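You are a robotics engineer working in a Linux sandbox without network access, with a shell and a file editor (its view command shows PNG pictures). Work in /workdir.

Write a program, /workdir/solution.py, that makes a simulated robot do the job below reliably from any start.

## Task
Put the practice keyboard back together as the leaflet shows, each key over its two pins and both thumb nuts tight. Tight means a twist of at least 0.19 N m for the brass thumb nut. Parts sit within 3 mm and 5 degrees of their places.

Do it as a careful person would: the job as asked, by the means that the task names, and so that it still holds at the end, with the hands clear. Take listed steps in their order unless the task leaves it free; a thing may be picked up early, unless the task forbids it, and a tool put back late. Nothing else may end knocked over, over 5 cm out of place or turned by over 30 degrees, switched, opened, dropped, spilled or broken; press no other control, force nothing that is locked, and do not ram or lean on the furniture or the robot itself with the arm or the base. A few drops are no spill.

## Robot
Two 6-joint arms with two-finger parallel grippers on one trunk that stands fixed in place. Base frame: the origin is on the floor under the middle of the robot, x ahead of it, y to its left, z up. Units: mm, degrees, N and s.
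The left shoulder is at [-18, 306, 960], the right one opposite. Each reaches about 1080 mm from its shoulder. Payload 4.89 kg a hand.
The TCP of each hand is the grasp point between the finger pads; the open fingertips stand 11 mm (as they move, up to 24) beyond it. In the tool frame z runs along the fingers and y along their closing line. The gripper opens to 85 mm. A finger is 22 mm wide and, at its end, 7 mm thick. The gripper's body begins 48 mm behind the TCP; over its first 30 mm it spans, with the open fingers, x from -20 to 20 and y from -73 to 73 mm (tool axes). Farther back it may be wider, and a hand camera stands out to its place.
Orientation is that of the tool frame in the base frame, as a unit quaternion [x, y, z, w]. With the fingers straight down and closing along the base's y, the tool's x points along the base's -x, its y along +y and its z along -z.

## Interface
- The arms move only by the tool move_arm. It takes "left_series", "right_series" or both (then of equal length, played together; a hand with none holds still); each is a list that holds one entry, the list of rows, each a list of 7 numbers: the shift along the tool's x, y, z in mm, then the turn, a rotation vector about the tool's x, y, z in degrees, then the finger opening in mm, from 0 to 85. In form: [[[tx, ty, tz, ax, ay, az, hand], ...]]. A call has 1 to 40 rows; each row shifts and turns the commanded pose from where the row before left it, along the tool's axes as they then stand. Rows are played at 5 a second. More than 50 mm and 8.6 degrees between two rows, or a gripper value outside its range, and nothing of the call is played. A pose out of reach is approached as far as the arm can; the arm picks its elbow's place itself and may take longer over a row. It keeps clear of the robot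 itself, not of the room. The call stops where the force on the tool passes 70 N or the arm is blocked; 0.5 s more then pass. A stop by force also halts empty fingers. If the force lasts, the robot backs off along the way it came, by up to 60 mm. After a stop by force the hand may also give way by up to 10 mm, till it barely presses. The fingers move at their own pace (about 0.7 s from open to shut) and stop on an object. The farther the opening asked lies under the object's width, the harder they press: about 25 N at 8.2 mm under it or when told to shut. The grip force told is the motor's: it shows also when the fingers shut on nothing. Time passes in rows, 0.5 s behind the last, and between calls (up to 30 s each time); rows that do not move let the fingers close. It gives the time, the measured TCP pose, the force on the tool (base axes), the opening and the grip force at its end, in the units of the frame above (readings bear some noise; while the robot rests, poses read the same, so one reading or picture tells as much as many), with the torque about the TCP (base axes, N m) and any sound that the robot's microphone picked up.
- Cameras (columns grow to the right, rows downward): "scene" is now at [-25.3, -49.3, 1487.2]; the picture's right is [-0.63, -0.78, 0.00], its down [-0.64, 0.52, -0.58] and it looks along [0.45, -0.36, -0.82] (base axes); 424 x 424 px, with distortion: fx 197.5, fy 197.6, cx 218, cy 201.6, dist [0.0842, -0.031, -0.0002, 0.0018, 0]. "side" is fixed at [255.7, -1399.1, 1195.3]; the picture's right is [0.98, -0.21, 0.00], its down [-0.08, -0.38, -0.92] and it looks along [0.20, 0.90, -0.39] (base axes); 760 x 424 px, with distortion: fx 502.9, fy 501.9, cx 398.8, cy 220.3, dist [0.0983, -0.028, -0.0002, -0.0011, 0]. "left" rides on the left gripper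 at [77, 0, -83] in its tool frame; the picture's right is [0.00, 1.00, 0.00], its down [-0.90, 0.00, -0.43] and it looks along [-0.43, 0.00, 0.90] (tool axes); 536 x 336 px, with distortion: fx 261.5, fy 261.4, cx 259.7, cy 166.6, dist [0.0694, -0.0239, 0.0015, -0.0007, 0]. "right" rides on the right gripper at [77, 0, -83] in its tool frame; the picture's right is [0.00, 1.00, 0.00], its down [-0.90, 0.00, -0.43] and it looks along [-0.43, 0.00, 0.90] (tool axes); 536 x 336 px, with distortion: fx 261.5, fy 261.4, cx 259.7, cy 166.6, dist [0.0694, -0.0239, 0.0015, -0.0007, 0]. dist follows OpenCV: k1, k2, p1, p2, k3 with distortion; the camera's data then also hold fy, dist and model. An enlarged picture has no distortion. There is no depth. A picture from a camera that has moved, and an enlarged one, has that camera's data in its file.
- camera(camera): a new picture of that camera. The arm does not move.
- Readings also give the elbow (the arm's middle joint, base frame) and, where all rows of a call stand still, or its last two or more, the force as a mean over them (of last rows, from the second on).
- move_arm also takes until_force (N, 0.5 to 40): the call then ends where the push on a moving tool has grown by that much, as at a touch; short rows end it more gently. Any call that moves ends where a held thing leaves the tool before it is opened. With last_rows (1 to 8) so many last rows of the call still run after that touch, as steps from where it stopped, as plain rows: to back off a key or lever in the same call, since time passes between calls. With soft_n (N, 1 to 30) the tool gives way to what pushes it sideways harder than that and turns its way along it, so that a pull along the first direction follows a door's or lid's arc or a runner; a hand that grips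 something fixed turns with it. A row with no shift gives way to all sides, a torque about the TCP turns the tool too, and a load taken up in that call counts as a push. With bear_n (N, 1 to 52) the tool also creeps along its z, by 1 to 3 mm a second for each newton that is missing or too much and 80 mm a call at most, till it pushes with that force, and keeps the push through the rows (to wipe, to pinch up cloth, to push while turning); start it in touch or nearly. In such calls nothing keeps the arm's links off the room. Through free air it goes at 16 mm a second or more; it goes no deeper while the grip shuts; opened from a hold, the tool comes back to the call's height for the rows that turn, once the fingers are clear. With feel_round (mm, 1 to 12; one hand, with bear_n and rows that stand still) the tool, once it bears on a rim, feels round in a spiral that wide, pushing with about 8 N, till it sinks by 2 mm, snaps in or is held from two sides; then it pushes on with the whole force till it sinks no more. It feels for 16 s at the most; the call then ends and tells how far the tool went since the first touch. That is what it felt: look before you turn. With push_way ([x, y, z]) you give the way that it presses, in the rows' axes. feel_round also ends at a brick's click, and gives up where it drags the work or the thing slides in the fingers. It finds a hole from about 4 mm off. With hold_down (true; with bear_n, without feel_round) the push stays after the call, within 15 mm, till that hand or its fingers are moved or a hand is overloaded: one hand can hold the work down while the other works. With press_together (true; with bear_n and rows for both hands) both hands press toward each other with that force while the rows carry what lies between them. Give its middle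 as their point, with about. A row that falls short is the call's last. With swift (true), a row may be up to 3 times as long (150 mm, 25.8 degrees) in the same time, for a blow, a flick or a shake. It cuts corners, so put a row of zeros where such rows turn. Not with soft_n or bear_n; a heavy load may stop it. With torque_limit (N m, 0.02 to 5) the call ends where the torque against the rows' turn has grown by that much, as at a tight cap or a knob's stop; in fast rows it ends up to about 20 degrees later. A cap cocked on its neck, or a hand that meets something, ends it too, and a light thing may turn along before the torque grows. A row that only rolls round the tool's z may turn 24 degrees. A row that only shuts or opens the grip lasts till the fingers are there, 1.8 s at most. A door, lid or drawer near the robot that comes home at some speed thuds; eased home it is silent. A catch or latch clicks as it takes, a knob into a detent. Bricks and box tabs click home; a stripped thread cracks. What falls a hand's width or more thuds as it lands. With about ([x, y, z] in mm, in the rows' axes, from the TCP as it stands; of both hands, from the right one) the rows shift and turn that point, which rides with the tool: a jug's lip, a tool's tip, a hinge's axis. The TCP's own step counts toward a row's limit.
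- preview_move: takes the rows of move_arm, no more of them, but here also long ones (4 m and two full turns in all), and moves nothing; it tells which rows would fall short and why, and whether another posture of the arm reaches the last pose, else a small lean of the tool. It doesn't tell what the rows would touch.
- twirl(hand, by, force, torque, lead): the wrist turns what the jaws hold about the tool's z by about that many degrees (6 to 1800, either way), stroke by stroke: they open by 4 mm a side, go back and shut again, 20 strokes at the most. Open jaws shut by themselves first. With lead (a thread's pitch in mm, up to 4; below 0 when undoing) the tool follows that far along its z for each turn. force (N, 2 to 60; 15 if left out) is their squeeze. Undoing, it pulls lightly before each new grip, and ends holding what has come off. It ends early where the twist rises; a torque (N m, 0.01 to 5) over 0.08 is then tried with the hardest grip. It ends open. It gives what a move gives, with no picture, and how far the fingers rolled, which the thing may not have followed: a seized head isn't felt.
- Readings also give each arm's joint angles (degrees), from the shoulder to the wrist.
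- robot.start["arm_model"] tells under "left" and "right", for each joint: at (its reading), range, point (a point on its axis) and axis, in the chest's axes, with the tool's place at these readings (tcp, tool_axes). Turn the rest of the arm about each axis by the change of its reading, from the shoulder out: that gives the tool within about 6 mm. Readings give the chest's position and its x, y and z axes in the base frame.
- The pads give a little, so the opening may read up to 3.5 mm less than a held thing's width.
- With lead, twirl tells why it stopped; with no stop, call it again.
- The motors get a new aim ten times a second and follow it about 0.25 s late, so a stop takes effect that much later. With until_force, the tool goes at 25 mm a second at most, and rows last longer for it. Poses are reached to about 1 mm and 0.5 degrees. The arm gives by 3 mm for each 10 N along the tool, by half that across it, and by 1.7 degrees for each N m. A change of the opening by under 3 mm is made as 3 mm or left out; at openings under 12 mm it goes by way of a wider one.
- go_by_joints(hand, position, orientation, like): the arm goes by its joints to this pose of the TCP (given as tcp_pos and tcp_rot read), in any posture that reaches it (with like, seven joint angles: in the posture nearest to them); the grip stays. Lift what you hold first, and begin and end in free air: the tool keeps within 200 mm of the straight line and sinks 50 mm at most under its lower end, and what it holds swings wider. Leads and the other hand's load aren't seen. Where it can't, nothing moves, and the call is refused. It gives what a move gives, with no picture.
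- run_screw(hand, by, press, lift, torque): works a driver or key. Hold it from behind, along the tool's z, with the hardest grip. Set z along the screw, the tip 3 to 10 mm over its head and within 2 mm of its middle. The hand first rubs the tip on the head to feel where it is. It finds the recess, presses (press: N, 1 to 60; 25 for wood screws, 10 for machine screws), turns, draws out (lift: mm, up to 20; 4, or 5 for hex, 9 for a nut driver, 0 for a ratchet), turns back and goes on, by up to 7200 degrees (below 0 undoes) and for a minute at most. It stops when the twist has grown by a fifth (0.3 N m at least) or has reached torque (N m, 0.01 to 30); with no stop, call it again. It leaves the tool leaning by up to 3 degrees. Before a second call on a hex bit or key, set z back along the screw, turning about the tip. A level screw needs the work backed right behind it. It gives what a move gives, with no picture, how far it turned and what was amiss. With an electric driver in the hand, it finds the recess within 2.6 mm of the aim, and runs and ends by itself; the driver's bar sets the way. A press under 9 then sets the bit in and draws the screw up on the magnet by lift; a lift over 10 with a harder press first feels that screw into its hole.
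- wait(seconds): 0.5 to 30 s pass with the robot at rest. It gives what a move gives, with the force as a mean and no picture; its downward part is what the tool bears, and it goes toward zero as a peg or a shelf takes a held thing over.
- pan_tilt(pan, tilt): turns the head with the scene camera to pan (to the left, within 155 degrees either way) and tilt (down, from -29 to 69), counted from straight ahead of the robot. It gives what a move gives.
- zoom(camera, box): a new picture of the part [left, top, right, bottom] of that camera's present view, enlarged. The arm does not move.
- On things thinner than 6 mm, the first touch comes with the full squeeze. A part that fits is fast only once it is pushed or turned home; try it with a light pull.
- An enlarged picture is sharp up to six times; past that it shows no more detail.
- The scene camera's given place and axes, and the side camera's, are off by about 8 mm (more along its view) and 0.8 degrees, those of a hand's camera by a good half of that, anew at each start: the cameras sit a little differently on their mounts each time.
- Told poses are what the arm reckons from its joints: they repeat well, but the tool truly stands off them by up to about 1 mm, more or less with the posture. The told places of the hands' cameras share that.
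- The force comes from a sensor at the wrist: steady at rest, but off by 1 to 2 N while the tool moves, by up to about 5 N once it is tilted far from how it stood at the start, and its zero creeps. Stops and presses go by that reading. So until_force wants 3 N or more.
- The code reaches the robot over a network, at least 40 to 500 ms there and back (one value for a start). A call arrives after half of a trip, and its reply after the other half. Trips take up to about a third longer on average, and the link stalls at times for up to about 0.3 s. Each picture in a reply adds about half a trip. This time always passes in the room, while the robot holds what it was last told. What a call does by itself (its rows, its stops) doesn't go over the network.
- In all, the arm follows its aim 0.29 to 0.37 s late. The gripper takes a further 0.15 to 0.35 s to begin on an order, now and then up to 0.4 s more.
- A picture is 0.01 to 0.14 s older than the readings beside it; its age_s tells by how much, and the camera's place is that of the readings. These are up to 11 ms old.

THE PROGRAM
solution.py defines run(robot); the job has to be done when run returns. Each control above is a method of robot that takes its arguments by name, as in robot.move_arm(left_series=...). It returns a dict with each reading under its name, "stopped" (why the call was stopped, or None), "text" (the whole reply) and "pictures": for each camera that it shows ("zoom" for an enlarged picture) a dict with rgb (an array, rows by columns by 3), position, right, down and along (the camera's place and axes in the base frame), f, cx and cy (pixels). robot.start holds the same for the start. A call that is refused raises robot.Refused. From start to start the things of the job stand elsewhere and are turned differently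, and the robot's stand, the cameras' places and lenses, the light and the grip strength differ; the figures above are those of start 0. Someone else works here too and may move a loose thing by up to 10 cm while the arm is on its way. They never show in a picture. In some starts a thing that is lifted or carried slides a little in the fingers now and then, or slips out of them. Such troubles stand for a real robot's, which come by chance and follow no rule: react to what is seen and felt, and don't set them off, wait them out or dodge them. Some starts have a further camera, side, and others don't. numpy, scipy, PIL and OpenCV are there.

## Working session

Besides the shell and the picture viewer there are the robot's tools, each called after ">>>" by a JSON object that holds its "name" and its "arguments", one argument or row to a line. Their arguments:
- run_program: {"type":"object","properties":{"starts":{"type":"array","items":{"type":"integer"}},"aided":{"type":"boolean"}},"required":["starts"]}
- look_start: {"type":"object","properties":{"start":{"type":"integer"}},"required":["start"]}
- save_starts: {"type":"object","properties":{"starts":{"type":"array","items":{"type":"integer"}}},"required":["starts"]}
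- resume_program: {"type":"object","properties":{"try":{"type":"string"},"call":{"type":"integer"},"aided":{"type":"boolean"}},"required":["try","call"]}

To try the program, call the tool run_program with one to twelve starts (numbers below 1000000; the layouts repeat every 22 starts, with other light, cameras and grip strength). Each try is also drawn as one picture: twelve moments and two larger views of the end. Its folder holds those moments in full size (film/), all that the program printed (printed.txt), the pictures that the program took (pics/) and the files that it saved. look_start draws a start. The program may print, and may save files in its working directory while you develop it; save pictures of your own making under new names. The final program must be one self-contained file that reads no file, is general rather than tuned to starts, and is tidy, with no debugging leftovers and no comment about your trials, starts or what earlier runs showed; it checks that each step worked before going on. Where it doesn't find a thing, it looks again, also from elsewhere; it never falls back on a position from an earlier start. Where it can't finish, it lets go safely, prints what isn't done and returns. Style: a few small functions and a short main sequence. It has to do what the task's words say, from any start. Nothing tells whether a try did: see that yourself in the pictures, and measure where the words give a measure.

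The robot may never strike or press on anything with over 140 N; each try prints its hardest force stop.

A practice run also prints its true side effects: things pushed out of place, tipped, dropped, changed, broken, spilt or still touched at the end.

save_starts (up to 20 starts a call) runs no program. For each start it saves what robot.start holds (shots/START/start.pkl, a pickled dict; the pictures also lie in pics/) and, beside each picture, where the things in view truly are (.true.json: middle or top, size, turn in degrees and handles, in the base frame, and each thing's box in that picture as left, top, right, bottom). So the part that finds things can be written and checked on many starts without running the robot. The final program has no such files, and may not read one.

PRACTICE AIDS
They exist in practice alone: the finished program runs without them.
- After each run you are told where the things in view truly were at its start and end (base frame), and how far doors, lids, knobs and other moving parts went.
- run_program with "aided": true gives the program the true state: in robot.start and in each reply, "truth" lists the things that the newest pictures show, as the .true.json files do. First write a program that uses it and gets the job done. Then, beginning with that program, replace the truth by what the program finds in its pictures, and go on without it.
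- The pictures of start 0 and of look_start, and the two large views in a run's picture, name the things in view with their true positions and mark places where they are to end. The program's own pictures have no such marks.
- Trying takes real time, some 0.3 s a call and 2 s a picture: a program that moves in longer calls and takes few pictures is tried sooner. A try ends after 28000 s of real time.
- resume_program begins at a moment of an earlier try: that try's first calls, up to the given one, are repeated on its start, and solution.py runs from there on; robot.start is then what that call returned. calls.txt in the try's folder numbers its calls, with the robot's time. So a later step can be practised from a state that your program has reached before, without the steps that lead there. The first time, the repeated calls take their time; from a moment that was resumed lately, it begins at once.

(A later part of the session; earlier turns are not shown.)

>>> {"name": "run_program", "arguments": {
  "starts": [67,68,69,73,75,76,78,81,82,83,85,86]
}}

```text
start 67: the program ran to its end; ended at 1621 s after 999 calls; force stops 0; side effects: none; picture: runs/029_start67/film.png
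truly, at the start (base frame, mm): key frame middle [677.0, -75.0, 798.0], turned 54.0 degrees; red dot key middle [423.0, 129.0, 769.0], turned -45.0 degrees; black key middle [758.0, -225.0, 775.0], turned -42.0 degrees; orange dot key middle [597.0, 223.0, 769.0], turned -45.0 degrees; black key middle [783.0, -247.0, 775.0], turned -45.0 degrees; yellow dot key middle [317.0, 200.0, 769.0], turned 119.0 degrees; green dot key middle [502.0, 49.0, 769.0], turned -45.0 degrees; black key middle [817.0, -281.0, 775.0], turned -45.0 degrees; teal dot key middle [557.0, 263.0, 769.0], turned -45.0 degrees; black key middle [850.0, -315.0, 775.0], turned -45.0 degrees; blue dot key middle [383.0, 168.0, 769.0], turned -45.0 degrees; black key middle [884.0, -349.0, 775.0], turned -45.0 degrees; purple dot key middle [636.0, 184.0, 769.0], turned -45.0 degrees; wide red dot key middle [462.0, 89.0, 769.0], turned -45.0 degrees; contact strip middle [912.0, -205.0, 764.0], turned -45.0 degrees; cheek block middle [570.0, 369.0, 776.0], turned 128.0 degrees
truly, at the end (base frame, mm): key frame middle [673.0, -76.0, 798.0], turned 54.0 degrees; red dot key middle [624.0, -142.0, 799.0], turned 54.0 degrees; black key middle [682.0, -21.0, 805.0], turned 53.0 degrees; orange dot key middle [638.0, -123.0, 799.0], turned 54.0 degrees; black key middle [667.0, -42.0, 805.0], turned 53.0 degrees; yellow dot key middle [650.0, -104.0, 799.0], turned 54.0 degrees; green dot key middle [664.0, -84.0, 799.0], turned 53.0 degrees; black key middle [651.0, -64.0, 805.0], turned 54.0 degrees; teal dot key middle [678.0, -66.0, 799.0], turned 54.0 degrees; black key middle [610.0, -120.0, 805.0], turned 54.0 degrees; blue dot key middle [692.0, -46.0, 799.0], turned 54.0 degrees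; black key middle [626.0, -97.0, 805.0], turned 54.0 degrees; purple dot key middle [706.0, -28.0, 799.0], turned 54.0 degrees; wide red dot key middle [720.0, -9.0, 799.0], turned 54.0 degrees; contact strip middle [661.0, -67.0, 782.0], turned 54.0 degrees; cheek block middle [734.0, 11.0, 794.0], turned 54.0 degrees
the thumb nut is no longer where it was
The keyboard is together and both thumb nuts are tight.

start 68: the program ran to its end; ended at 1730 s after 1281 calls; force stops 0; side effects: none; picture: runs/029_start68/film.png
truly, at the start (base frame, mm): key frame middle [672.0, -135.0, 798.0], turned -58.0 degrees; red dot key middle [423.0, 58.0, 769.0], turned -45.0 degrees; black key middle [749.0, -284.0, 775.0], turned -45.0 degrees; orange dot key middle [612.0, 176.0, 769.0], turned -41.0 degrees; black key middle [783.0, -318.0, 775.0], turned -45.0 degrees; yellow dot key middle [344.0, 137.0, 769.0], turned -45.0 degrees; green dot key middle [491.0, -50.0, 769.0], turned -35.0 degrees; black key middle [817.0, -352.0, 775.0], turned -45.0 degrees; teal dot key middle [557.0, 192.0, 769.0], turned -45.0 degrees; black key middle [850.0, -386.0, 775.0], turned -45.0 degrees; blue dot key middle [383.0, 98.0, 769.0], turned -45.0 degrees; black key middle [884.0, -420.0, 775.0], turned -45.0 degrees; purple dot key middle [636.0, 113.0, 769.0], turned -45.0 degrees; wide red dot key middle [462.0, 18.0, 769.0], turned -45.0 degrees; contact strip middle [912.0, -276.0, 764.0], turned -45.0 degrees; cheek block middle [518.0, 232.0, 776.0], turned -45.0 degrees
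truly, at the end (base frame, mm): key frame middle [672.0, -134.0, 798.0], turned -58.0 degrees; red dot key middle [631.0, -63.0, 799.0], turned -59.0 degrees; black key middle [655.0, -59.0, 805.0], turned -58.0 degrees; orange dot key middle [643.0, -83.0, 799.0], turned -58.0 degrees; black key middle [670.0, -82.0, 805.0], turned -58.0 degrees; yellow dot key middle [655.0, -103.0, 799.0], turned -58.0 degrees; green dot key middle [668.0, -122.0, 799.0], turned -58.0 degrees; black key middle [692.0, -118.0, 805.0], turned -59.0 degrees; teal dot key middle [680.0, -142.0, 799.0], turned -58.0 degrees; black key middle [706.0, -140.0, 805.0], turned -59.0 degrees; blue dot key middle [692.0, -163.0, 799.0], turned -58.0 degrees; black key middle [720.0, -163.0, 805.0], turned -58.0 degrees; purple dot key middle [704.0, -183.0, 799.0], turned -58.0 degrees; wide red dot key middle [717.0, -203.0, 799.0], turned -58.0 degrees; contact strip middle [685.0, -126.0, 782.0], turned -58.0 degrees; cheek block middle [618.0, -43.0, 794.0], turned -58.0 degrees
the cheek block does not go over its pins
The keyboard is together and both thumb nuts are tight.

start 69: the program ran to its end; ended at 1470 s after 870 calls; force stops 0; side effects: none; picture: runs/029_start69/film.png
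truly, at the start (base frame, mm): key frame middle [512.0, -629.0, 798.0], turned -97.0 degrees; red dot key middle [283.0, -626.0, 769.0], turned 16.0 degrees; black key middle [340.0, -780.0, 775.0], turned -68.0 degrees; orange dot key middle [638.0, -407.0, 768.0], turned 98.0 degrees; black key middle [365.0, -852.0, 775.0], turned -101.0 degrees; yellow dot key middle [326.0, -222.0, 769.0], turned -108.0 degrees; green dot key middle [345.0, -579.0, 769.0], turned -3.0 degrees; black key middle [329.0, -926.0, 775.0], turned -90.0 degrees; teal dot key middle [530.0, -358.0, 769.0], turned -90.0 degrees; black key middle [329.0, -974.0, 775.0], turned -90.0 degrees; blue dot key middle [340.0, -302.0, 769.0], turned -90.0 degrees; black key middle [329.0, -1022.0, 775.0], turned -90.0 degrees; purple dot key middle [530.0, -470.0, 769.0], turned -90.0 degrees; wide red dot key middle [340.0, -414.0, 769.0], turned -90.0 degrees; contact strip middle [453.0, -974.0, 764.0], turned -82.0 degrees; cheek block middle [618.0, -303.0, 776.0], turned -96.0 degrees
truly, at the end (base frame, mm): key frame middle [513.0, -628.0, 798.0], turned -97.0 degrees; red dot key middle [525.0, -546.0, 799.0], turned -97.0 degrees; black key middle [532.0, -681.0, 805.0], turned -97.0 degrees; orange dot key middle [522.0, -570.0, 799.0], turned -97.0 degrees; black key middle [536.0, -654.0, 805.0], turned -97.0 degrees; yellow dot key middle [519.0, -593.0, 799.0], turned -97.0 degrees; green dot key middle [516.0, -617.0, 799.0], turned -97.0 degrees; black key middle [548.0, -559.0, 805.0], turned -97.0 degrees; teal dot key middle [513.0, -640.0, 799.0], turned -97.0 degrees; black key middle [544.0, -587.0, 805.0], turned -97.0 degrees; blue dot key middle [511.0, -663.0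, 799.0], turned -97.0 degrees; black key middle [539.0, -627.0, 805.0], turned -97.0 degrees; purple dot key middle [508.0, -686.0, 799.0], turned -97.0 degrees; wide red dot key middle [504.0, -710.0, 799.0], turned -97.0 degrees; contact strip middle [528.0, -630.0, 782.0], turned -97.0 degrees; cheek block middle [502.0, -734.0, 794.0], turned -97.0 degrees
the fingers met something on their way to the red dot key
The keyboard is together and both thumb nuts are tight.

start 73: the program ran to its end; ended at 1412 s after 886 calls; force stops 0; side effects: none; picture: runs/029_start73/film.png
truly, at the start (base frame, mm): key frame middle [411.0, -629.0, 798.0], turned 7.0 degrees; red dot key middle [366.0, -467.0, 769.0], turned 92.0 degrees; black key middle [329.0, -780.0, 775.0], turned -90.0 degrees; orange dot key middle [530.0, -364.0, 769.0], turned -90.0 degrees; black key middle [329.0, -828.0, 775.0], turned -90.0 degrees; yellow dot key middle [340.0, -196.0, 769.0], turned -90.0 degrees; green dot key middle [340.0, -420.0, 769.0], turned -90.0 degrees; black key middle [329.0, -876.0, 775.0], turned -90.0 degrees; teal dot key middle [530.0, -308.0, 769.0], turned -90.0 degrees; black key middle [329.0, -924.0, 775.0], turned -90.0 degrees; blue dot key middle [340.0, -252.0, 769.0], turned -90.0 degrees; black key middle [290.0, -1021.0, 775.0], turned 22.0 degrees; purple dot key middle [530.0, -420.0, 769.0], turned -90.0 degrees; wide red dot key middle [340.0, -364.0, 769.0], turned -90.0 degrees; contact strip middle [450.0, -890.0, 764.0], turned -90.0 degrees; cheek block middle [613.0, -247.0, 776.0], turned 101.0 degrees
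truly, at the end (base frame, mm): key frame middle [412.0, -628.0, 798.0], turned 7.0 degrees; red dot key middle [330.0, -635.0, 799.0], turned 6.0 degrees; black key middle [364.0, -608.0, 805.0], turned 7.0 degrees; orange dot key middle [354.0, -634.0, 799.0], turned 7.0 degrees; black key middle [432.0, -600.0, 805.0], turned 6.0 degrees; yellow dot key middle [376.0, -630.0, 799.0], turned 7.0 degrees; green dot key middle [400.0, -627.0, 799.0], turned 7.0 degrees; black key middle [336.0, -610.0, 805.0], turned 6.0 degrees; teal dot key middle [423.0, -625.0, 799.0], turned 7.0 degrees; black key middle [406.0, -603.0, 805.0], turned 7.0 degrees; blue dot key middle [446.0, -623.0, 799.0], turned 7.0 degrees; black key middle [459.0, -597.0, 805.0], turned 7.0 degrees; purple dot key middle [470.0, -619.0, 799.0], turned 7.0 degrees; wide red dot key middle [493.0, -616.0, 799.0], turned 7.0 degrees; contact strip middle [410.0, -613.0, 782.0], turned 6.0 degrees; cheek block middle [307.0, -638.0, 794.0], turned 6.0 degrees
The keyboard is together and both thumb nuts are tight.

start 75: the program ran to its end; ended at 1919 s after 2236 calls; force stops 0; side effects: none; picture: runs/029_start75/film.png
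truly, at the start (base frame, mm): key frame middle [680.0, -147.0, 798.0], turned -50.0 degrees; red dot key middle [494.0, 58.0, 769.0], turned -45.0 degrees; black key middle [819.0, -284.0, 775.0], turned -45.0 degrees; orange dot key middle [668.0, 153.0, 769.0], turned -45.0 degrees; black key middle [853.0, -318.0, 775.0], turned -45.0 degrees; yellow dot key middle [414.0, 137.0, 769.0], turned -45.0 degrees; green dot key middle [573.0, -21.0, 769.0], turned -45.0 degrees; black key middle [884.0, -343.0, 775.0], turned 123.0 degrees; teal dot key middle [384.0, 181.0, 760.0], turned 46.0 degrees; black key middle [921.0, -386.0, 775.0], turned -45.0 degrees; blue dot key middle [454.0, 98.0, 769.0], turned -45.0 degrees; black key middle [996.0, -427.0, 775.0], turned -120.0 degrees; purple dot key middle [707.0, 113.0, 769.0], turned -45.0 degrees; wide red dot key middle [533.0, 18.0, 769.0], turned -45.0 degrees; contact strip middle [1104.0, -208.0, 764.0], turned -50.0 degrees; cheek block middle [588.0, 232.0, 776.0], turned -45.0 degrees
truly, at the end (base frame, mm): key frame middle [680.0, -147.0, 798.0], turned -50.0 degrees; red dot key middle [629.0, -83.0, 799.0], turned -50.0 degrees; black key middle [652.0, -74.0, 805.0], turned -50.0 degrees; orange dot key middle [644.0, -100.0, 799.0], turned -49.0 degrees; black key middle [714.0, -148.0, 805.0], turned -50.0 degrees; yellow dot key middle [659.0, -118.0, 799.0], turned -50.0 degrees; green dot key middle [674.0, -135.0, 799.0], turned -50.0 degrees; black key middle [732.0, -168.0, 805.0], turned -50.0 degrees; teal dot key middle [689.0, -154.0, 799.0], turned -49.0 degrees; black key middle [698.0, -127.0, 805.0], turned -50.0 degrees; blue dot key middle [704.0, -172.0, 799.0],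 turned -49.0 degrees; black key middle [671.0, -97.0, 805.0], turned -50.0 degrees; purple dot key middle [720.0, -189.0, 799.0], turned -50.0 degrees; wide red dot key middle [736.0, -207.0, 799.0], turned -49.0 degrees; contact strip middle [692.0, -137.0, 782.0], turned -49.0 degrees; cheek block middle [612.0, -65.0, 794.0], turned -50.0 degrees
The keyboard is together and both thumb nuts are tight.

start 76: the program ran to its end; ended at 1498 s after 903 calls; force stops 0; side effects: none; picture: runs/029_start76/film.png
truly, at the start (base frame, mm): key frame middle [453.0, -666.0, 798.0], turned 0.0 degrees; red dot key middle [340.0, -308.0, 769.0], turned -90.0 degrees; black key middle [329.0, -780.0, 775.0], turned -90.0 degrees; orange dot key middle [530.0, -364.0, 769.0], turned -90.0 degrees; black key middle [329.0, -828.0, 775.0], turned -90.0 degrees; yellow dot key middle [340.0, -196.0, 769.0], turned -90.0 degrees; green dot key middle [253.0, -546.0, 769.0], turned -164.0 degrees; black key middle [329.0, -876.0, 775.0], turned -90.0 degrees; teal dot key middle [516.0, -142.0, 760.0], turned 96.0 degrees; black key middle [329.0, -924.0, 775.0], turned -90.0 degrees; blue dot key middle [340.0, -252.0, 769.0], turned -90.0 degrees; black key middle [315.0, -981.0, 775.0], turned 69.0 degrees; purple dot key middle [530.0, -420.0, 769.0], turned -90.0 degrees; wide red dot key middle [340.0, -364.0, 769.0], turned -90.0 degrees; contact strip middle [447.0, -903.0, 764.0], turned 102.0 degrees; cheek block middle [530.0, -252.0, 776.0], turned -90.0 degrees
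truly, at the end (base frame, mm): key frame middle [453.0, -665.0, 798.0], turned 0.0 degrees; red dot key middle [371.0, -663.0, 799.0], turned 0.0 degrees; black key middle [504.0, -640.0, 805.0], turned 0.0 degrees; orange dot key middle [395.0, -663.0, 799.0], turned 0.0 degrees; black key middle [381.0, -639.0, 805.0], turned 0.0 degrees; yellow dot key middle [418.0, -662.0, 799.0], turned 0.0 degrees; green dot key middle [441.0, -664.0, 799.0], turned 0.0 degrees; black key middle [449.0, -640.0, 805.0], turned 0.0 degrees; teal dot key middle [465.0, -663.0, 799.0], turned 0.0 degrees; black key middle [408.0, -639.0, 805.0], turned 0.0 degrees; blue dot key middle [488.0, -663.0, 799.0], turned 0.0 degrees; black key middle [476.0, -640.0, 805.0], turned 0.0 degrees; purple dot key middle [511.0, -662.0, 799.0], turned 0.0 degrees; wide red dot key middle [535.0, -663.0, 799.0], turned -1.0 degrees; contact strip middle [453.0, -650.0, 782.0], turned -180.0 degrees; cheek block middle [347.0, -662.0, 794.0], turned 0.0 degrees
the blue dot key is no longer where it was
The keyboard is together and both thumb nuts are tight.

start 78: the program ran to its end; ended at 1650 s after 1270 calls; force stops 0; side effects: none; picture: runs/029_start78/film.png
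truly, at the start (base frame, mm): key frame middle [656.0, -133.0, 798.0], turned -129.0 degrees; red dot key middle [458.0, 23.0, 769.0], turned -45.0 degrees; black key middle [806.0, -268.0, 775.0], turned -51.0 degrees; orange dot key middle [632.0, 117.0, 769.0], turned -45.0 degrees; black key middle [836.0, -335.0, 775.0], turned 149.0 degrees; yellow dot key middle [379.0, 102.0, 769.0], turned -45.0 degrees; green dot key middle [537.0, -57.0, 769.0], turned -45.0 degrees; black key middle [852.0, -387.0, 775.0], turned -45.0 degrees; teal dot key middle [593.0, 157.0, 769.0], turned -45.0 degrees; black key middle [886.0, -421.0, 775.0], turned -45.0 degrees; blue dot key middle [419.0, 62.0, 769.0], turned -45.0 degrees; black key middle [905.0, -518.0, 775.0], turned 95.0 degrees; purple dot key middle [717.0, 151.0, 769.0], turned -44.0 degrees; wide red dot key middle [498.0, -17.0, 769.0], turned -45.0 degrees; contact strip middle [957.0, -182.0, 764.0], turned -88.0 degrees; cheek block middle [549.0, 235.0, 776.0], turned -59.0 degrees
truly, at the end (base frame, mm): key frame middle [656.0, -133.0, 798.0], turned -129.0 degrees; red dot key middle [709.0, -70.0, 799.0], turned -128.0 degrees; black key middle [704.0, -114.0, 805.0], turned -130.0 degrees; orange dot key middle [694.0, -88.0, 799.0], turned -128.0 degrees; black key middle [662.0, -168.0, 805.0], turned -129.0 degrees; yellow dot key middle [680.0, -107.0, 799.0], turned -129.0 degrees; green dot key middle [666.0, -125.0, 799.0], turned -129.0 degrees; black key middle [645.0, -189.0, 805.0], turned -129.0 degrees; teal dot key middle [650.0, -142.0, 799.0], turned -129.0 degrees; black key middle [679.0, -147.0, 805.0], turned -129.0 degrees; blue dot key middle [635.0, -162.0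, 799.0], turned -129.0 degrees; black key middle [721.0, -93.0, 805.0], turned -129.0 degrees; purple dot key middle [621.0, -180.0, 799.0], turned -128.0 degrees; wide red dot key middle [606.0, -198.0, 799.0], turned -129.0 degrees; contact strip middle [667.0, -143.0, 782.0], turned 51.0 degrees; cheek block middle [591.0, -216.0, 794.0], turned -129.0 degrees
the wide red dot key is no longer where it was
The keyboard is together and both thumb nuts are tight.

start 81: the program ran to its end; ended at 1433 s after 912 calls; force stops 0; side effects: none; picture: runs/029_start81/film.png
truly, at the start (base frame, mm): key frame middle [676.0, 11.0, 798.0], turned 142.0 degrees; red dot key middle [423.0, 199.0, 769.0], turned -45.0 degrees; black key middle [749.0, -142.0, 775.0], turned -45.0 degrees; orange dot key middle [597.0, 294.0, 769.0], turned -45.0 degrees; black key middle [773.0, -171.0, 775.0], turned 129.0 degrees; yellow dot key middle [325.0, 262.0, 769.0], turned 131.0 degrees; green dot key middle [527.0, -29.0, 769.0], turned -136.0 degrees; black key middle [817.0, -210.0, 775.0], turned -45.0 degrees; teal dot key middle [557.0, 334.0, 769.0], turned -45.0 degrees; black key middle [850.0, -244.0, 775.0], turned -45.0 degrees; blue dot key middle [383.0, 239.0, 769.0], turned -45.0 degrees; black key middle [893.0, -320.0, 775.0], turned 162.0 degrees; purple dot key middle [636.0, 255.0, 769.0], turned -45.0 degrees; wide red dot key middle [462.0, 160.0, 769.0], turned -45.0 degrees; contact strip middle [912.0, -134.0, 764.0], turned -45.0 degrees; cheek block middle [571.0, 433.0, 776.0], turned 146.0 degrees
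truly, at the end (base frame, mm): key frame middle [676.0, 12.0, 798.0], turned 142.0 degrees; red dot key middle [739.0, -41.0, 799.0], turned 142.0 degrees; black key middle [641.0, 5.0, 805.0], turned 142.0 degrees; orange dot key middle [720.0, -26.0, 799.0], turned 142.0 degrees; black key middle [620.0, 22.0, 805.0], turned 142.0 degrees; yellow dot key middle [703.0, -11.0, 799.0], turned 142.0 degrees; green dot key middle [684.0, 2.0, 799.0], turned 142.0 degrees; black key middle [718.0, -54.0, 805.0], turned 143.0 degrees; teal dot key middle [665.0, 17.0, 799.0], turned 142.0 degrees; black key middle [695.0, -36.0, 805.0], turned 142.0 degrees; blue dot key middle [647.0, 32.0, 799.0], turned 142.0 degrees; black key middle [662.0, -11.0, 805.0], turned 142.0 degrees; purple dot key middle [627.0, 45.0, 799.0], turned 142.0 degrees; wide red dot key middle [610.0, 60.0, 799.0], turned 142.0 degrees; contact strip middle [667.0, 0.0, 782.0], turned -38.0 degrees; cheek block middle [757.0, -56.0, 794.0], turned 142.0 degrees
The keyboard is together and both thumb nuts are tight.

start 82: the program ran to its end; ended at 1626 s after 1250 calls; force stops 0; side effects: none; picture: runs/029_start82/film.png
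truly, at the start (base frame, mm): key frame middle [661.0, -121.0, 798.0], turned -78.0 degrees; red dot key middle [423.0, 58.0, 769.0], turned -45.0 degrees; black key middle [749.0, -284.0, 775.0], turned -45.0 degrees; orange dot key middle [597.0, 153.0, 769.0], turned -45.0 degrees; black key middle [783.0, -318.0, 775.0], turned -45.0 degrees; yellow dot key middle [344.0, 137.0, 769.0], turned -45.0 degrees; green dot key middle [481.0, -31.0, 769.0], turned -45.0 degrees; black key middle [817.0, -352.0, 775.0], turned -45.0 degrees; teal dot key middle [620.0, 260.0, 769.0], turned 147.0 degrees; black key middle [850.0, -386.0, 775.0], turned -45.0 degrees; blue dot key middle [295.0, 166.0, 760.0], turned -47.0 degrees; black key middle [884.0, -420.0, 775.0], turned -45.0 degrees; purple dot key middle [636.0, 113.0, 769.0], turned -45.0 degrees; wide red dot key middle [462.0, 18.0, 769.0], turned -45.0 degrees; contact strip middle [901.0, -287.0, 764.0], turned 140.0 degrees; cheek block middle [518.0, 232.0, 776.0], turned -45.0 degrees
truly, at the end (base frame, mm): key frame middle [661.0, -120.0, 798.0], turned -78.0 degrees; red dot key middle [645.0, -40.0, 799.0], turned -79.0 degrees; black key middle [698.0, -164.0, 805.0], turned -78.0 degrees; orange dot key middle [651.0, -63.0, 799.0], turned -78.0 degrees; black key middle [672.0, -44.0, 805.0], turned -78.0 degrees; yellow dot key middle [656.0, -85.0, 799.0], turned -78.0 degrees; green dot key middle [661.0, -108.0, 799.0], turned -78.0 degrees; black key middle [678.0, -71.0, 805.0], turned -78.0 degrees; teal dot key middle [666.0, -131.0, 799.0], turned -78.0 degrees; black key middle [686.0, -112.0, 805.0], turned -78.0 degrees; blue dot key middle [671.0, -154.0, 799.0], turned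 -78.0 degrees; black key middle [691.0, -137.0, 805.0], turned -78.0 degrees; purple dot key middle [676.0, -177.0, 799.0], turned -78.0 degrees; wide red dot key middle [680.0, -200.0, 799.0], turned -78.0 degrees; contact strip middle [676.0, -116.0, 782.0], turned -78.0 degrees; cheek block middle [642.0, -16.0, 794.0], turned -78.0 degrees
The keyboard is together and both thumb nuts are tight.

start 83: the program ran to its end; ended at 1705 s after 1092 calls; force stops 0; side effects: none; picture: runs/029_start83/film.png
truly, at the start (base frame, mm): key frame middle [433.0, -550.0, 798.0], turned -90.0 degrees; red dot key middle [340.0, -258.0, 769.0], turned -90.0 degrees; black key middle [309.0, -731.0, 775.0], turned 88.0 degrees; orange dot key middle [530.0, -314.0, 769.0], turned -90.0 degrees; black key middle [329.0, -778.0, 775.0], turned -90.0 degrees; yellow dot key middle [340.0, -146.0, 769.0], turned -90.0 degrees; green dot key middle [340.0, -370.0, 769.0], turned -90.0 degrees; black key middle [329.0, -826.0, 775.0], turned -90.0 degrees; teal dot key middle [530.0, -258.0, 769.0], turned -90.0 degrees; black key middle [329.0, -874.0, 775.0], turned -90.0 degrees; blue dot key middle [340.0, -202.0, 769.0], turned -90.0 degrees; black key middle [401.0, -1022.0, 756.0], turned 94.0 degrees; purple dot key middle [530.0, -370.0, 769.0], turned -90.0 degrees; wide red dot key middle [340.0, -314.0, 769.0], turned -90.0 degrees; contact strip middle [450.0, -840.0, 764.0], turned -90.0 degrees; cheek block middle [530.0, -202.0, 776.0], turned -90.0 degrees
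truly, at the end (base frame, mm): key frame middle [433.0, -549.0, 798.0], turned -89.0 degrees; red dot key middle [434.0, -467.0, 799.0], turned -89.0 degrees; black key middle [458.0, -504.0, 805.0], turned -89.0 degrees; orange dot key middle [435.0, -490.0, 799.0], turned -89.0 degrees; black key middle [459.0, -475.0, 805.0], turned -89.0 degrees; yellow dot key middle [435.0, -514.0, 799.0], turned -89.0 degrees; green dot key middle [434.0, -537.0, 799.0], turned -89.0 degrees; black key middle [460.0, -572.0, 805.0], turned -89.0 degrees; teal dot key middle [436.0, -561.0, 799.0], turned -90.0 degrees; black key middle [459.0, -545.0, 805.0], turned -90.0 degrees; blue dot key middle [435.0, -584.0, 799.0], turned -89.0 degrees; black key middle [459.0, -599.0, 805.0], turned -90.0 degrees; purple dot key middle [436.0, -607.0, 799.0], turned -89.0 degrees; wide red dot key middle [435.0, -631.0, 799.0], turned -89.0 degrees; contact strip middle [448.0, -549.0, 782.0], turned -89.0 degrees; cheek block middle [433.0, -443.0, 794.0], turned -90.0 degrees
the purple dot key is no longer where it was
The keyboard is together and both thumb nuts are tight.

start 85: the program ran to its end; ended at 1902 s after 931 calls; force stops 0; side effects: none; picture: runs/029_start85/film.png
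truly, at the start (base frame, mm): key frame middle [433.0, -600.0, 798.0], turned -90.0 degrees; red dot key middle [340.0, -308.0, 769.0], turned -90.0 degrees; black key middle [329.0, -780.0, 775.0], turned -90.0 degrees; orange dot key middle [663.0, -357.0, 766.0], turned -80.0 degrees; black key middle [329.0, -828.0, 775.0], turned -90.0 degrees; yellow dot key middle [340.0, -196.0, 769.0], turned -90.0 degrees; green dot key middle [332.0, -243.0, 769.0], turned -90.0 degrees; black key middle [350.0, -892.0, 775.0], turned -87.0 degrees; teal dot key middle [530.0, -308.0, 769.0], turned -90.0 degrees; black key middle [329.0, -924.0, 775.0], turned -90.0 degrees; blue dot key middle [278.0, -554.0, 769.0], turned -11.0 degrees; black key middle [379.0, -1002.0, 775.0], turned 162.0 degrees; purple dot key middle [530.0, -420.0, 769.0], turned -90.0 degrees; wide red dot key middle [340.0, -364.0, 769.0], turned -90.0 degrees; contact strip middle [450.0, -890.0, 764.0], turned -90.0 degrees; cheek block middle [530.0, -252.0, 776.0], turned -90.0 degrees
truly, at the end (base frame, mm): key frame middle [434.0, -599.0, 798.0], turned -90.0 degrees; red dot key middle [435.0, -518.0, 799.0], turned -90.0 degrees; black key middle [459.0, -527.0, 805.0], turned -89.0 degrees; orange dot key middle [436.0, -541.0, 799.0], turned -90.0 degrees; black key middle [459.0, -555.0, 805.0], turned -90.0 degrees; yellow dot key middle [435.0, -564.0, 799.0], turned -90.0 degrees; green dot key middle [435.0, -588.0, 799.0], turned -90.0 degrees; black key middle [458.0, -623.0, 805.0], turned -90.0 degrees; teal dot key middle [435.0, -611.0, 799.0], turned -90.0 degrees; black key middle [460.0, -650.0, 805.0], turned -90.0 degrees; blue dot key middle [436.0, -634.0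, 799.0], turned -90.0 degrees; black key middle [459.0, -595.0, 805.0], turned -90.0 degrees; purple dot key middle [436.0, -658.0, 799.0], turned -89.0 degrees; wide red dot key middle [436.0, -682.0, 799.0], turned -89.0 degrees; contact strip middle [449.0, -599.0, 782.0], turned -90.0 degrees; cheek block middle [436.0, -493.0, 794.0], turned -90.0 degrees
the right arm was stopped in row 5 (right hand): the held thing left the tool; the commanded pose is now the measured one
the right arm was stopped in row 5 (right hand): the held thing left the tool; the commanded pose is now the measured one
The keyboard is together and both thumb nuts are tight.

start 86: the program ran to its end; ended at 1523 s after 1048 calls; force stops 0; side effects: none; picture: runs/029_start86/film.png
truly, at the start (base frame, mm): key frame middle [433.0, -100.0, 798.0], turned -90.0 degrees; red dot key middle [340.0, 192.0, 769.0], turned -90.0 degrees; black key middle [329.0, -280.0, 775.0], turned -90.0 degrees; orange dot key middle [530.0, 136.0, 769.0], turned -90.0 degrees; black key middle [329.0, -328.0, 775.0], turned -90.0 degrees; yellow dot key middle [340.0, 304.0, 769.0], turned -90.0 degrees; green dot key middle [289.0, 7.0, 769.0], turned 2.0 degrees; black key middle [335.0, -386.0, 775.0], turned 85.0 degrees; teal dot key middle [586.0, 358.0, 760.0], turned 92.0 degrees; black key middle [309.0, -435.0, 775.0], turned 80.0 degrees; blue dot key middle [340.0, 248.0, 769.0], turned -90.0 degrees; black key middle [329.0, -472.0, 775.0], turned -90.0 degrees; purple dot key middle [620.0, 89.0, 769.0], turned -87.0 degrees; wide red dot key middle [340.0, 136.0, 769.0], turned -90.0 degrees; contact strip middle [438.0, -347.0, 764.0], turned -76.0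 degrees; cheek block middle [530.0, 248.0, 776.0], turned -90.0 degrees
truly, at the end (base frame, mm): key frame middle [433.0, -100.0, 798.0], turned -90.0 degrees; red dot key middle [435.0, -18.0, 799.0], turned -90.0 degrees; black key middle [459.0, -55.0, 805.0], turned -90.0 degrees; orange dot key middle [436.0, -41.0, 799.0], turned -90.0 degrees; black key middle [458.0, -97.0, 805.0], turned -90.0 degrees; yellow dot key middle [435.0, -65.0, 799.0], turned -90.0 degrees; green dot key middle [435.0, -88.0, 799.0], turned -90.0 degrees; black key middle [458.0, -27.0, 805.0], turned -90.0 degrees; teal dot key middle [435.0, -111.0, 799.0], turned -90.0 degrees; black key middle [458.0, -150.0, 805.0], turned -90.0 degrees; blue dot key middle [435.0, -135.0, 799.0], turned -90.0 degrees; black key middle [458.0, -123.0, 805.0], turned -90.0 degrees; purple dot key middle [435.0, -158.0, 799.0], turned -89.0 degrees; wide red dot key middle [435.0, -182.0, 799.0], turned -90.0 degrees; contact strip middle [448.0, -100.0, 782.0], turned 90.0 degrees; cheek block middle [435.0, 5.0, 794.0], turned -90.0 degrees
the left arm fell short of its goal
the left arm fell short of its goal
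The keyboard is together and both thumb nuts are tight.
```

```bash
cd /workdir && rm -rf bak/v6 && cp -r src bak/v6 && ls runs/029_start67 | grep -v "^k" ; ls runs/029_start67/film; for s in 67 68 69 73 75 76 78 81 82 83 85 86; do echo $s $(grep -c preview_move runs/029_start$s/calls.txt) $(grep -c "no way" runs/029_start$s/log.txt) $(grep TWIRL runs/029_start$s/log.txt | awk '{print $3}') $(tail -1 runs/029_start$s/log.txt | cut -c1-30); done
```

```text
calls.txt
film
film.png
log.txt
pics
printed.txt
solution.py
00_0s.png
01_42s.png
02_97s.png
03_163s.png
04_259s.png
05_366s.png
06_564s.png
07_780s.png
08_963s.png
09_1125s.png
10_1410s.png
11_1621s.png
67 376 0 800.0 800.0 575.0 35.0 800.0 800.0 559.0 9.0 [997|1614|2745] DONE
68 533 0 800.0 800.0 581.0 45.0 800.0 800.0 561.0 41.0 [1279|1724|3101] DONE
69 286 3 800.0 800.0 585.0 418.0 800.0 800.0 571.0 18.0 [868|1465|2624] DONE
73 352 7 800.0 800.0 575.0 1.0 800.0 800.0 583.0 1.0 [884|1407|2410] DONE
75 1530 0 800.0 800.0 582.0 0.0 800.0 800.0 567.0 0.0 [2234|1912|3081] DONE
76 329 8 800.0 800.0 566.0 0.0 800.0 800.0 577.0 0.0 [901|1493|2543] DONE
78 610 0 800.0 800.0 577.0 0.0 800.0 800.0 576.0 0.0 [1268|1645|2835] DONE
81 316 0 800.0 800.0 585.0 0.0 800.0 800.0 584.0 142.0 [910|1427|2586] DONE
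82 592 0 800.0 800.0 558.0 501.0 18.0 800.0 800.0 577.0 8.0 [1248|1620|3082] DONE
83 475 7 800.0 800.0 585.0 0.0 800.0 800.0 579.0 0.0 [1090|1701|2877] DONE
85 306 11 800.0 800.0 690.0 692.0 152.0 389.0 800.0 800.0 606.0 9.0 [929|1898|3461] DONE
86 428 4 800.0 800.0 568.0 0.0 800.0 800.0 584.0 0.0 [1046|1518|2578] DONE
```

View /workdir/runs/029_start85/film.png

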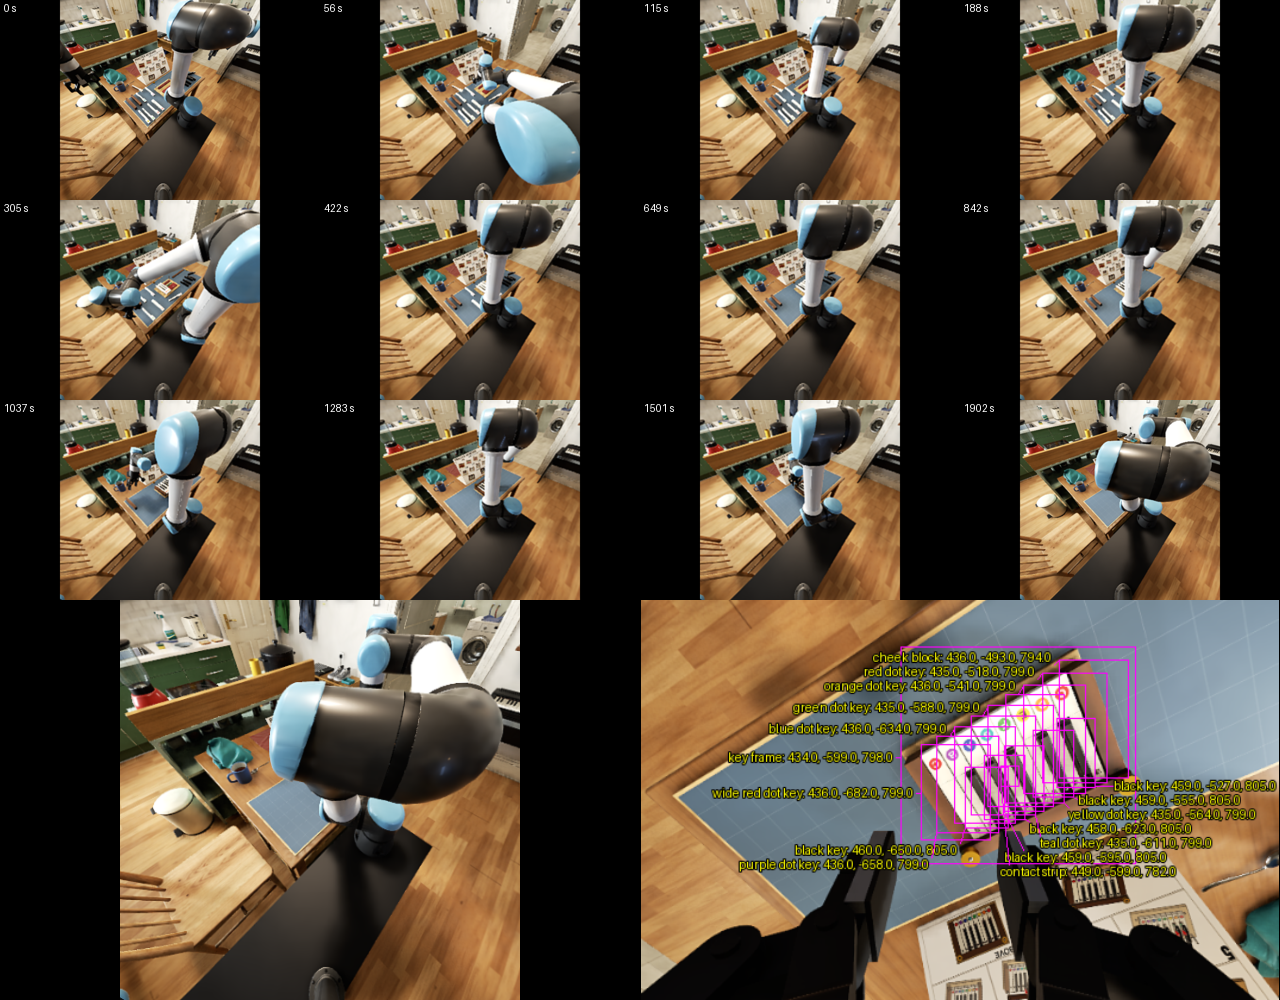

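```bash
cd /workdir && for s in 85 69 82; do echo == $s; sed -n '/STEP 19/,$p' runs/029_start$s/log.txt | grep -v "   frame" | cut -c1-210 | head -24; done; grep twirl runs/029_start85/calls.txt | cut -c1-400
```

```text
== 85
[860|1291|1528] === STEP 19 tighten #151
[864|1296|1533]   nut 0.73 67.0 [-105.53   71.45   66.38    0.     -0.    150.  ] #152
[866|1354|1735] TWIRL 800.0 [ 0.16 -0.5   1.98  0.31 -0.23 80.24]
[871|1361|1743]   nut 0.74 64.8 [-105.35   71.67   64.63   -0.     -0.    150.  ] #153
[873|1418|1948] TWIRL 800.0 [-0.14 -0.45  1.6   0.82  0.32 80.02]
[878|1425|1955]   nut 0.71 62.6 [-105.34   71.65   62.62   -0.     -0.    150.  ] #154
[880|1489|2197] TWIRL 690.0 [ -0.33  -0.09   1.15   0.14   0.61 172.17]
[885|1498|2206]   nut 0.71 61.0 [-105.41   71.55   60.77    0.     -0.    150.  ] #155
[887|1566|2481] TWIRL 692.0 [  1.72  -0.6    0.12   0.2    0.88 152.13]
[892|1575|2491]   nut 0.72 61.0 [-105.38   71.51   60.63   -0.     -0.    150.  ] #156
[894|1621|2664]    ! twirl the twist at the wrist rose to the torque asked for []
[894|1621|2664] TWIRL 152.0 [  0.94   0.1   -0.3    0.16   0.17 -14.86]
[899|1626|2670]   nut 0.7 61.0 [-105.4    71.49   60.67   -0.     -0.    150.  ] #157
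[901|1688|2898]    ! twirl the twist at the wrist rose to the torque asked for []
[901|1688|2898] TWIRL 389.0 [  1.73  -0.02   0.1   -0.08  -0.28 -25.02]
[901|1688|2898] === STEP 19 tighten #158
[906|1694|2904]   nut 0.68 67.0 [106.39  71.58  66.85   0.    -0.   120.  ] #159
[908|1752|3065] TWIRL 800.0 [ 0.2  -0.66  1.41  0.4  -0.2  79.99]
[913|1758|3071]   nut 0.69 64.8 [106.46  71.41  64.83   0.    -0.   120.  ] #160
[915|1815|3230] TWIRL 800.0 [ 0.65  0.14  1.23 -0.01 -0.27 80.4 ]
[920|1822|3236]   nut 0.67 62.6 [106.28  71.44  62.33   0.    -0.   120.  ] #161
[922|1876|3405]    ! twirl the twist at the wrist rose to the torque asked for []
[922|1876|3405] TWIRL 606.0 [ 0.21 -0.22  0.58  0.13 -0.   11.14]
[927|1882|3410]   nut 0.65 61.0 [106.32  71.41  60.89   0.    -0.   120.  ] #162
== 69
[813|1026|1230] === STEP 19 tighten #147
[817|1031|1233]   nut 0.76 67.0 [-105.71   71.45   66.     -0.     -0.    150.  ] #148
[819|1088|1385] TWIRL 800.0 [ 1.13 -0.39  1.01 -0.4  -0.89 79.46]
[824|1094|1390]   nut 0.78 64.8 [-105.61   71.55   64.17    0.     -0.    150.  ] #149
[826|1151|1563] TWIRL 800.0 [ 0.64  0.52  2.27  0.24 -0.64 79.66]
[831|1157|1570]   nut 0.78 62.6 [-105.7    71.72   62.24    0.     -0.    150.  ] #150
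[833|1210|1767]    ! twirl the twist at the wrist rose to the torque asked for []
[833|1210|1767] TWIRL 585.0 [ 1.02  0.22  0.52  0.43 -0.13 -0.87]
[838|1215|1773]   nut 0.74 61.0 [-105.76   71.67   60.32    0.     -0.    150.  ] #151
[840|1260|1947]    ! twirl the twist at the wrist rose to the torque asked for []
[840|1260|1947] TWIRL 418.0 [-0.28 -0.18  0.3   0.37 -0.14  1.13]
[840|1260|1947] === STEP 19 tighten #152
[845|1266|1952]   nut 0.78 67.0 [106.03  71.82  66.28  -0.    -0.   150.  ] #153
[847|1322|2142] TWIRL 800.0 [ 1.    0.    2.6  -0.05 -0.64 79.99]
[852|1328|2148]   nut 0.74 64.8 [105.98  71.98  64.5   -0.    -0.   150.  ] #154
[854|1384|2347] TWIRL 800.0 [ 0.89  0.73  0.93 -0.51 -0.03 79.94]
[859|1391|2354]   nut 0.74 62.6 [105.96  71.99  62.3   -0.    -0.   150.  ] #155
[861|1444|2558]    ! twirl the twist at the wrist rose to the torque asked for []
[861|1444|2558] TWIRL 571.0 [  0.9    0.1   -0.12  -0.23   0.26 -25.46]
[866|1449|2564]   nut 0.74 61.0 [105.85  71.99  60.54  -0.    -0.   150.  ] #156
[868|1465|2624]    ! twirl the twist at the wrist rose to the torque asked for []
[868|1465|2624] TWIRL 18.0 [ 0.34  0.02 -0.21  0.1  -0.2  22.82]
[868|1465|2624] DONE
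== 82
[1186|1141|1501] === STEP 19 tighten #165
[1190|1146|1506]   nut 0.75 67.0 [-105.68   71.8    65.9     0.     -0.01  180.  ] #166
[1192|1202|1709] TWIRL 800.0 [-0.15  0.57  1.87  0.67  0.63 80.01]
[1197|1208|1715]   nut 0.75 64.8 [-105.53   72.03   64.61    0.     -0.    180.  ] #167
[1199|1264|1926] TWIRL 800.0 [ 1.26  0.38  1.84 -0.21 -0.42 79.85]
[1204|1270|1933]   nut 0.72 62.6 [-105.47   72.1    62.61   -0.      0.   -180.  ] #168
[1206|1323|2120]    ! twirl the twist at the wrist rose to the torque asked for []
[1206|1323|2120] TWIRL 558.0 [  0.46  -0.01   1.03   0.39  -0.37 -25.31]
[1211|1328|2124]   nut 0.69 61.0 [-105.48   71.97   60.52   -0.      0.   -180.  ] #169
[1213|1393|2399] TWIRL 501.0 [ -0.01   0.23  -0.     0.24  -0.43 162.9 ]
[1218|1402|2408]   nut 0.68 61.0 [-105.56   72.05   60.66   -0.     -0.    180.  ] #170
[1220|1417|2471]    ! twirl the twist at the wrist rose to the torque asked for []
[1220|1417|2471] TWIRL 18.0 [-0.42 -0.37 -0.18 -0.11  0.42 22.82]
[1220|1417|2471] === STEP 19 tighten #171
[1225|1422|2476]   nut 0.71 67.0 [ 106.25   71.98   66.36   -0.      0.   -180.  ] #172
[1227|1478|2665] TWIRL 800.0 [ 0.39 -0.08  2.21  0.14  0.06 79.48]
[1232|1484|2672]   nut 0.75 64.8 [106.19  72.17  64.87  -0.    -0.   180.  ] #173
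[1234|1541|2865] TWIRL 800.0 [ 0.18 -0.28  1.4  -0.49 -0.37 79.59]
[1239|1546|2870]   nut 0.71 62.6 [ 106.13   72.17   62.51   -0.      0.   -180.  ] #174
[1241|1600|3029]    ! twirl the twist at the wrist rose to the torque asked for []
[1241|1600|3029] TWIRL 577.0 [ 0.6   0.21  0.62  0.07  0.61 12.02]
[1246|1605|3033]   nut 0.69 61.0 [ 106.3    71.98   60.56   -0.      0.   -180.  ] #175
[1248|1620|3082]    ! twirl the twist at the wrist rose to the torque asked for []
[1248|1620|3082] TWIRL 8.0 [ 1.16  0.09  0.6  -0.1   0.04 14.55]
866 1353.6 s twirl
873 1417.6 s twirl
880 1488.8 s twirl
887 1566.0 s twirl
894 1621.2 s twirl
901 1688.0 s twirl
908 1751.6 s twirl
915 1815.4 s twirl
922 1876.3 s twirl
929 1897.6 s twirl
```

```bash
cd /workdir && for s in 68 69 86 85; do echo == $s; grep -v "   frame\|   miss" runs/029_start$s/log.txt | grep -B5 -A3 TROUBLE | cut -c1-230 | head -30; done
```

```text
== 68
[814|834|1076]    held 0.74 0.63 [ 0.33  1.32 -0.8   3.82  0.01 -0.05] #115
[816|836|1078]    held 0.73 0.62 [ 0.5   1.35 -0.37  3.47  0.05 -0.07] #116
[818|838|1080]    held 0.73 0.62 [ 0.17  1.36 -0.54  3.58  0.02 -0.04] #117
[819|843|1095]    ! move_arm stopped in row 20 (left hand): the force on the tool changed by as much as was asked; the commanded  []
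[819|843|1095] lowered -23.3 drop 5 [ 1.5 -1.6 -1.2]
[820|845|1102] TROUBLE the cheek block does not go over its pins [array([-107.53,   11.08,  133.88])]
[829|857|1118] seek 0.76 [-0.12  0.37 -0.04  0.17 -0.37 -0.04] #118
[832|867|1130]    ! move_arm stopped in row 25 (left hand): the force on the tool changed by as much as was asked; the commanded  []
[832|867|1130] put down [ 0.17  0.63 -3.65 -0.11 -0.04 -0.31] [-160.  -20.   17.]
== 69
[80|121|152] === STEP 1 red dot key #9
[86|129|161] close 1.06 red dot key [ 0.49  0.16  0.18  0.04 -0.42  0.01] at [ -25. -152.   11.] 0 #10
[91|134|166] pregrasp right (10, 9, 180, 0, 0, 0) 14 0.89 [-0.01  0.13 -0.12  0.05  0.02 -0.03] #11
[93|139|170]    ! move_arm stopped in row 9 (right hand): the force on the tool changed by as much as was asked; the commanded  []
[93|139|170]    down [-0.32 -0.57 -7.38  0.28 -0.24  0.12]
[93|139|170] TROUBLE the fingers met something on their way to the red dot key []
[102|150|186] seek 0.88 [-0.16  0.1  -0.54  0.14 -0.06 -0.  ] #12
[111|160|196] gone red dot key
[111|160|196] sought 1
== 86
[660|735|889] === STEP 13 black key #82
[666|742|895] close 0.72 black key [ 0.52 -0.34 -0.2  -0.37 -0.08  0.03] at [ 335. -126.   15.] 0 #83
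[667|742|895]    no way 0 mm and 0.0 degrees; no clear posture reaches the last pose from here; it does with the tool turned by [-9.0, 12.0, 0.0] degrees about the base axes)
[668|742|896]    no way 0 mm and 0.0 degrees; no clear posture reaches the last pose from here; it does with the tool turned by [9.0, -12.0, 0.0] degrees about the base axes)
[676|753|904]    SHORT ['left hand out of reach, approached as far as the arm can: row 26 (row 26: the arm would meet the other arm; short by 36.0 mm and 1.0 degrees)']
[676|753|904] TROUBLE the left arm fell short of its goal []
[685|762|913] seek 0.79 [-0.95 -0.63 -0.08  0.09 -0.04  0.  ] #84
[696|780|926] sought 0
[696|780|926] stock 19 #85
[702|787|932] close 0.73 black key [-0.01 -0.07 -0.06  0.23  0.1  -0.04] at [ 335. -126.   15.] 0 #86
[713|800|941]    SHORT ['left hand out of reach, approached as far as the arm can: row 29 (row 29: the arm would meet the other arm; short by 13.0 mm and 2.0 degrees)']
[713|800|941] TROUBLE the left arm fell short of its goal []
[721|811|951] seek 0.79 [-0.02  0.01  0.13  0.04  0.01 -0.02] #87
[732|828|964] sought 0
[732|828|964] stock 19 #88
== 85
[560|864|976] close 1.02 cheek block [-0.28  0.12  0.25 -0.11  0.1   0.07] at [-348.   95.   18.] 0 #98
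[577|875|985] pregrasp right (0, 7, 0, 0, 0, 0) 14 0.79 [-0.4  -0.05  0.08 -0.03 -0.01 -0.09] #99
[579|880|988]    down [ 0.68  0.65 -0.44  0.3   0.2   0.19]
[580|882|989]    closed 22.0 [1.22 0.22 1.22]
[581|884|991]    ! move_arm stopped in row 5 (right hand): the held thing left the tool; the commanded pose is now the measured  []
[581|884|991] TROUBLE the right arm was stopped in row 5 (right hand): the held thing left the tool; the commanded pose is now the measured one [array([-348.09,   93.86,  144.08])]
[590|896|1003] seek 0.74 [ 0.1   0.38 -0.51 -0.01  0.19  0.02] #100
[599|909|1013] sought 1
[599|909|1014] stock 19 #101
--
[645|968|1080] close 1.06 cheek block [ 0.01 -0.07  0.02  0.07 -0.62  0.05] at [-404.   95.   17.] 0 #108
[669|985|1092] pregrasp right (10, 7, 180, 0, 0, 0) 14 0.8 [-0.04  0.34  0.41 -0.11 -0.01  0.13] #109
[671|990|1096]    down [ 0.7  -0.07 -0.46 -0.01  0.17 -0.24]
[672|991|1097]    closed 22.0 [-0.37  0.39  0.69]
[673|993|1099]    ! move_arm stopped in row 5 (right hand): the held thing left the tool; the commanded pose is now the measured  []
[673|993|1099] TROUBLE the right arm was stopped in row 5 (right hand): the held thing left the tool; the commanded pose is now the measured one [array([-403.25,  106.11,  135.35])]
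[682|1009|1113] seek 0.73 [ 0.33  0.4  -0.69 -0.12 -0.25 -0.04] #110
[691|1022|1124] sought 1
[691|1022|1124] stock 19 #111
```

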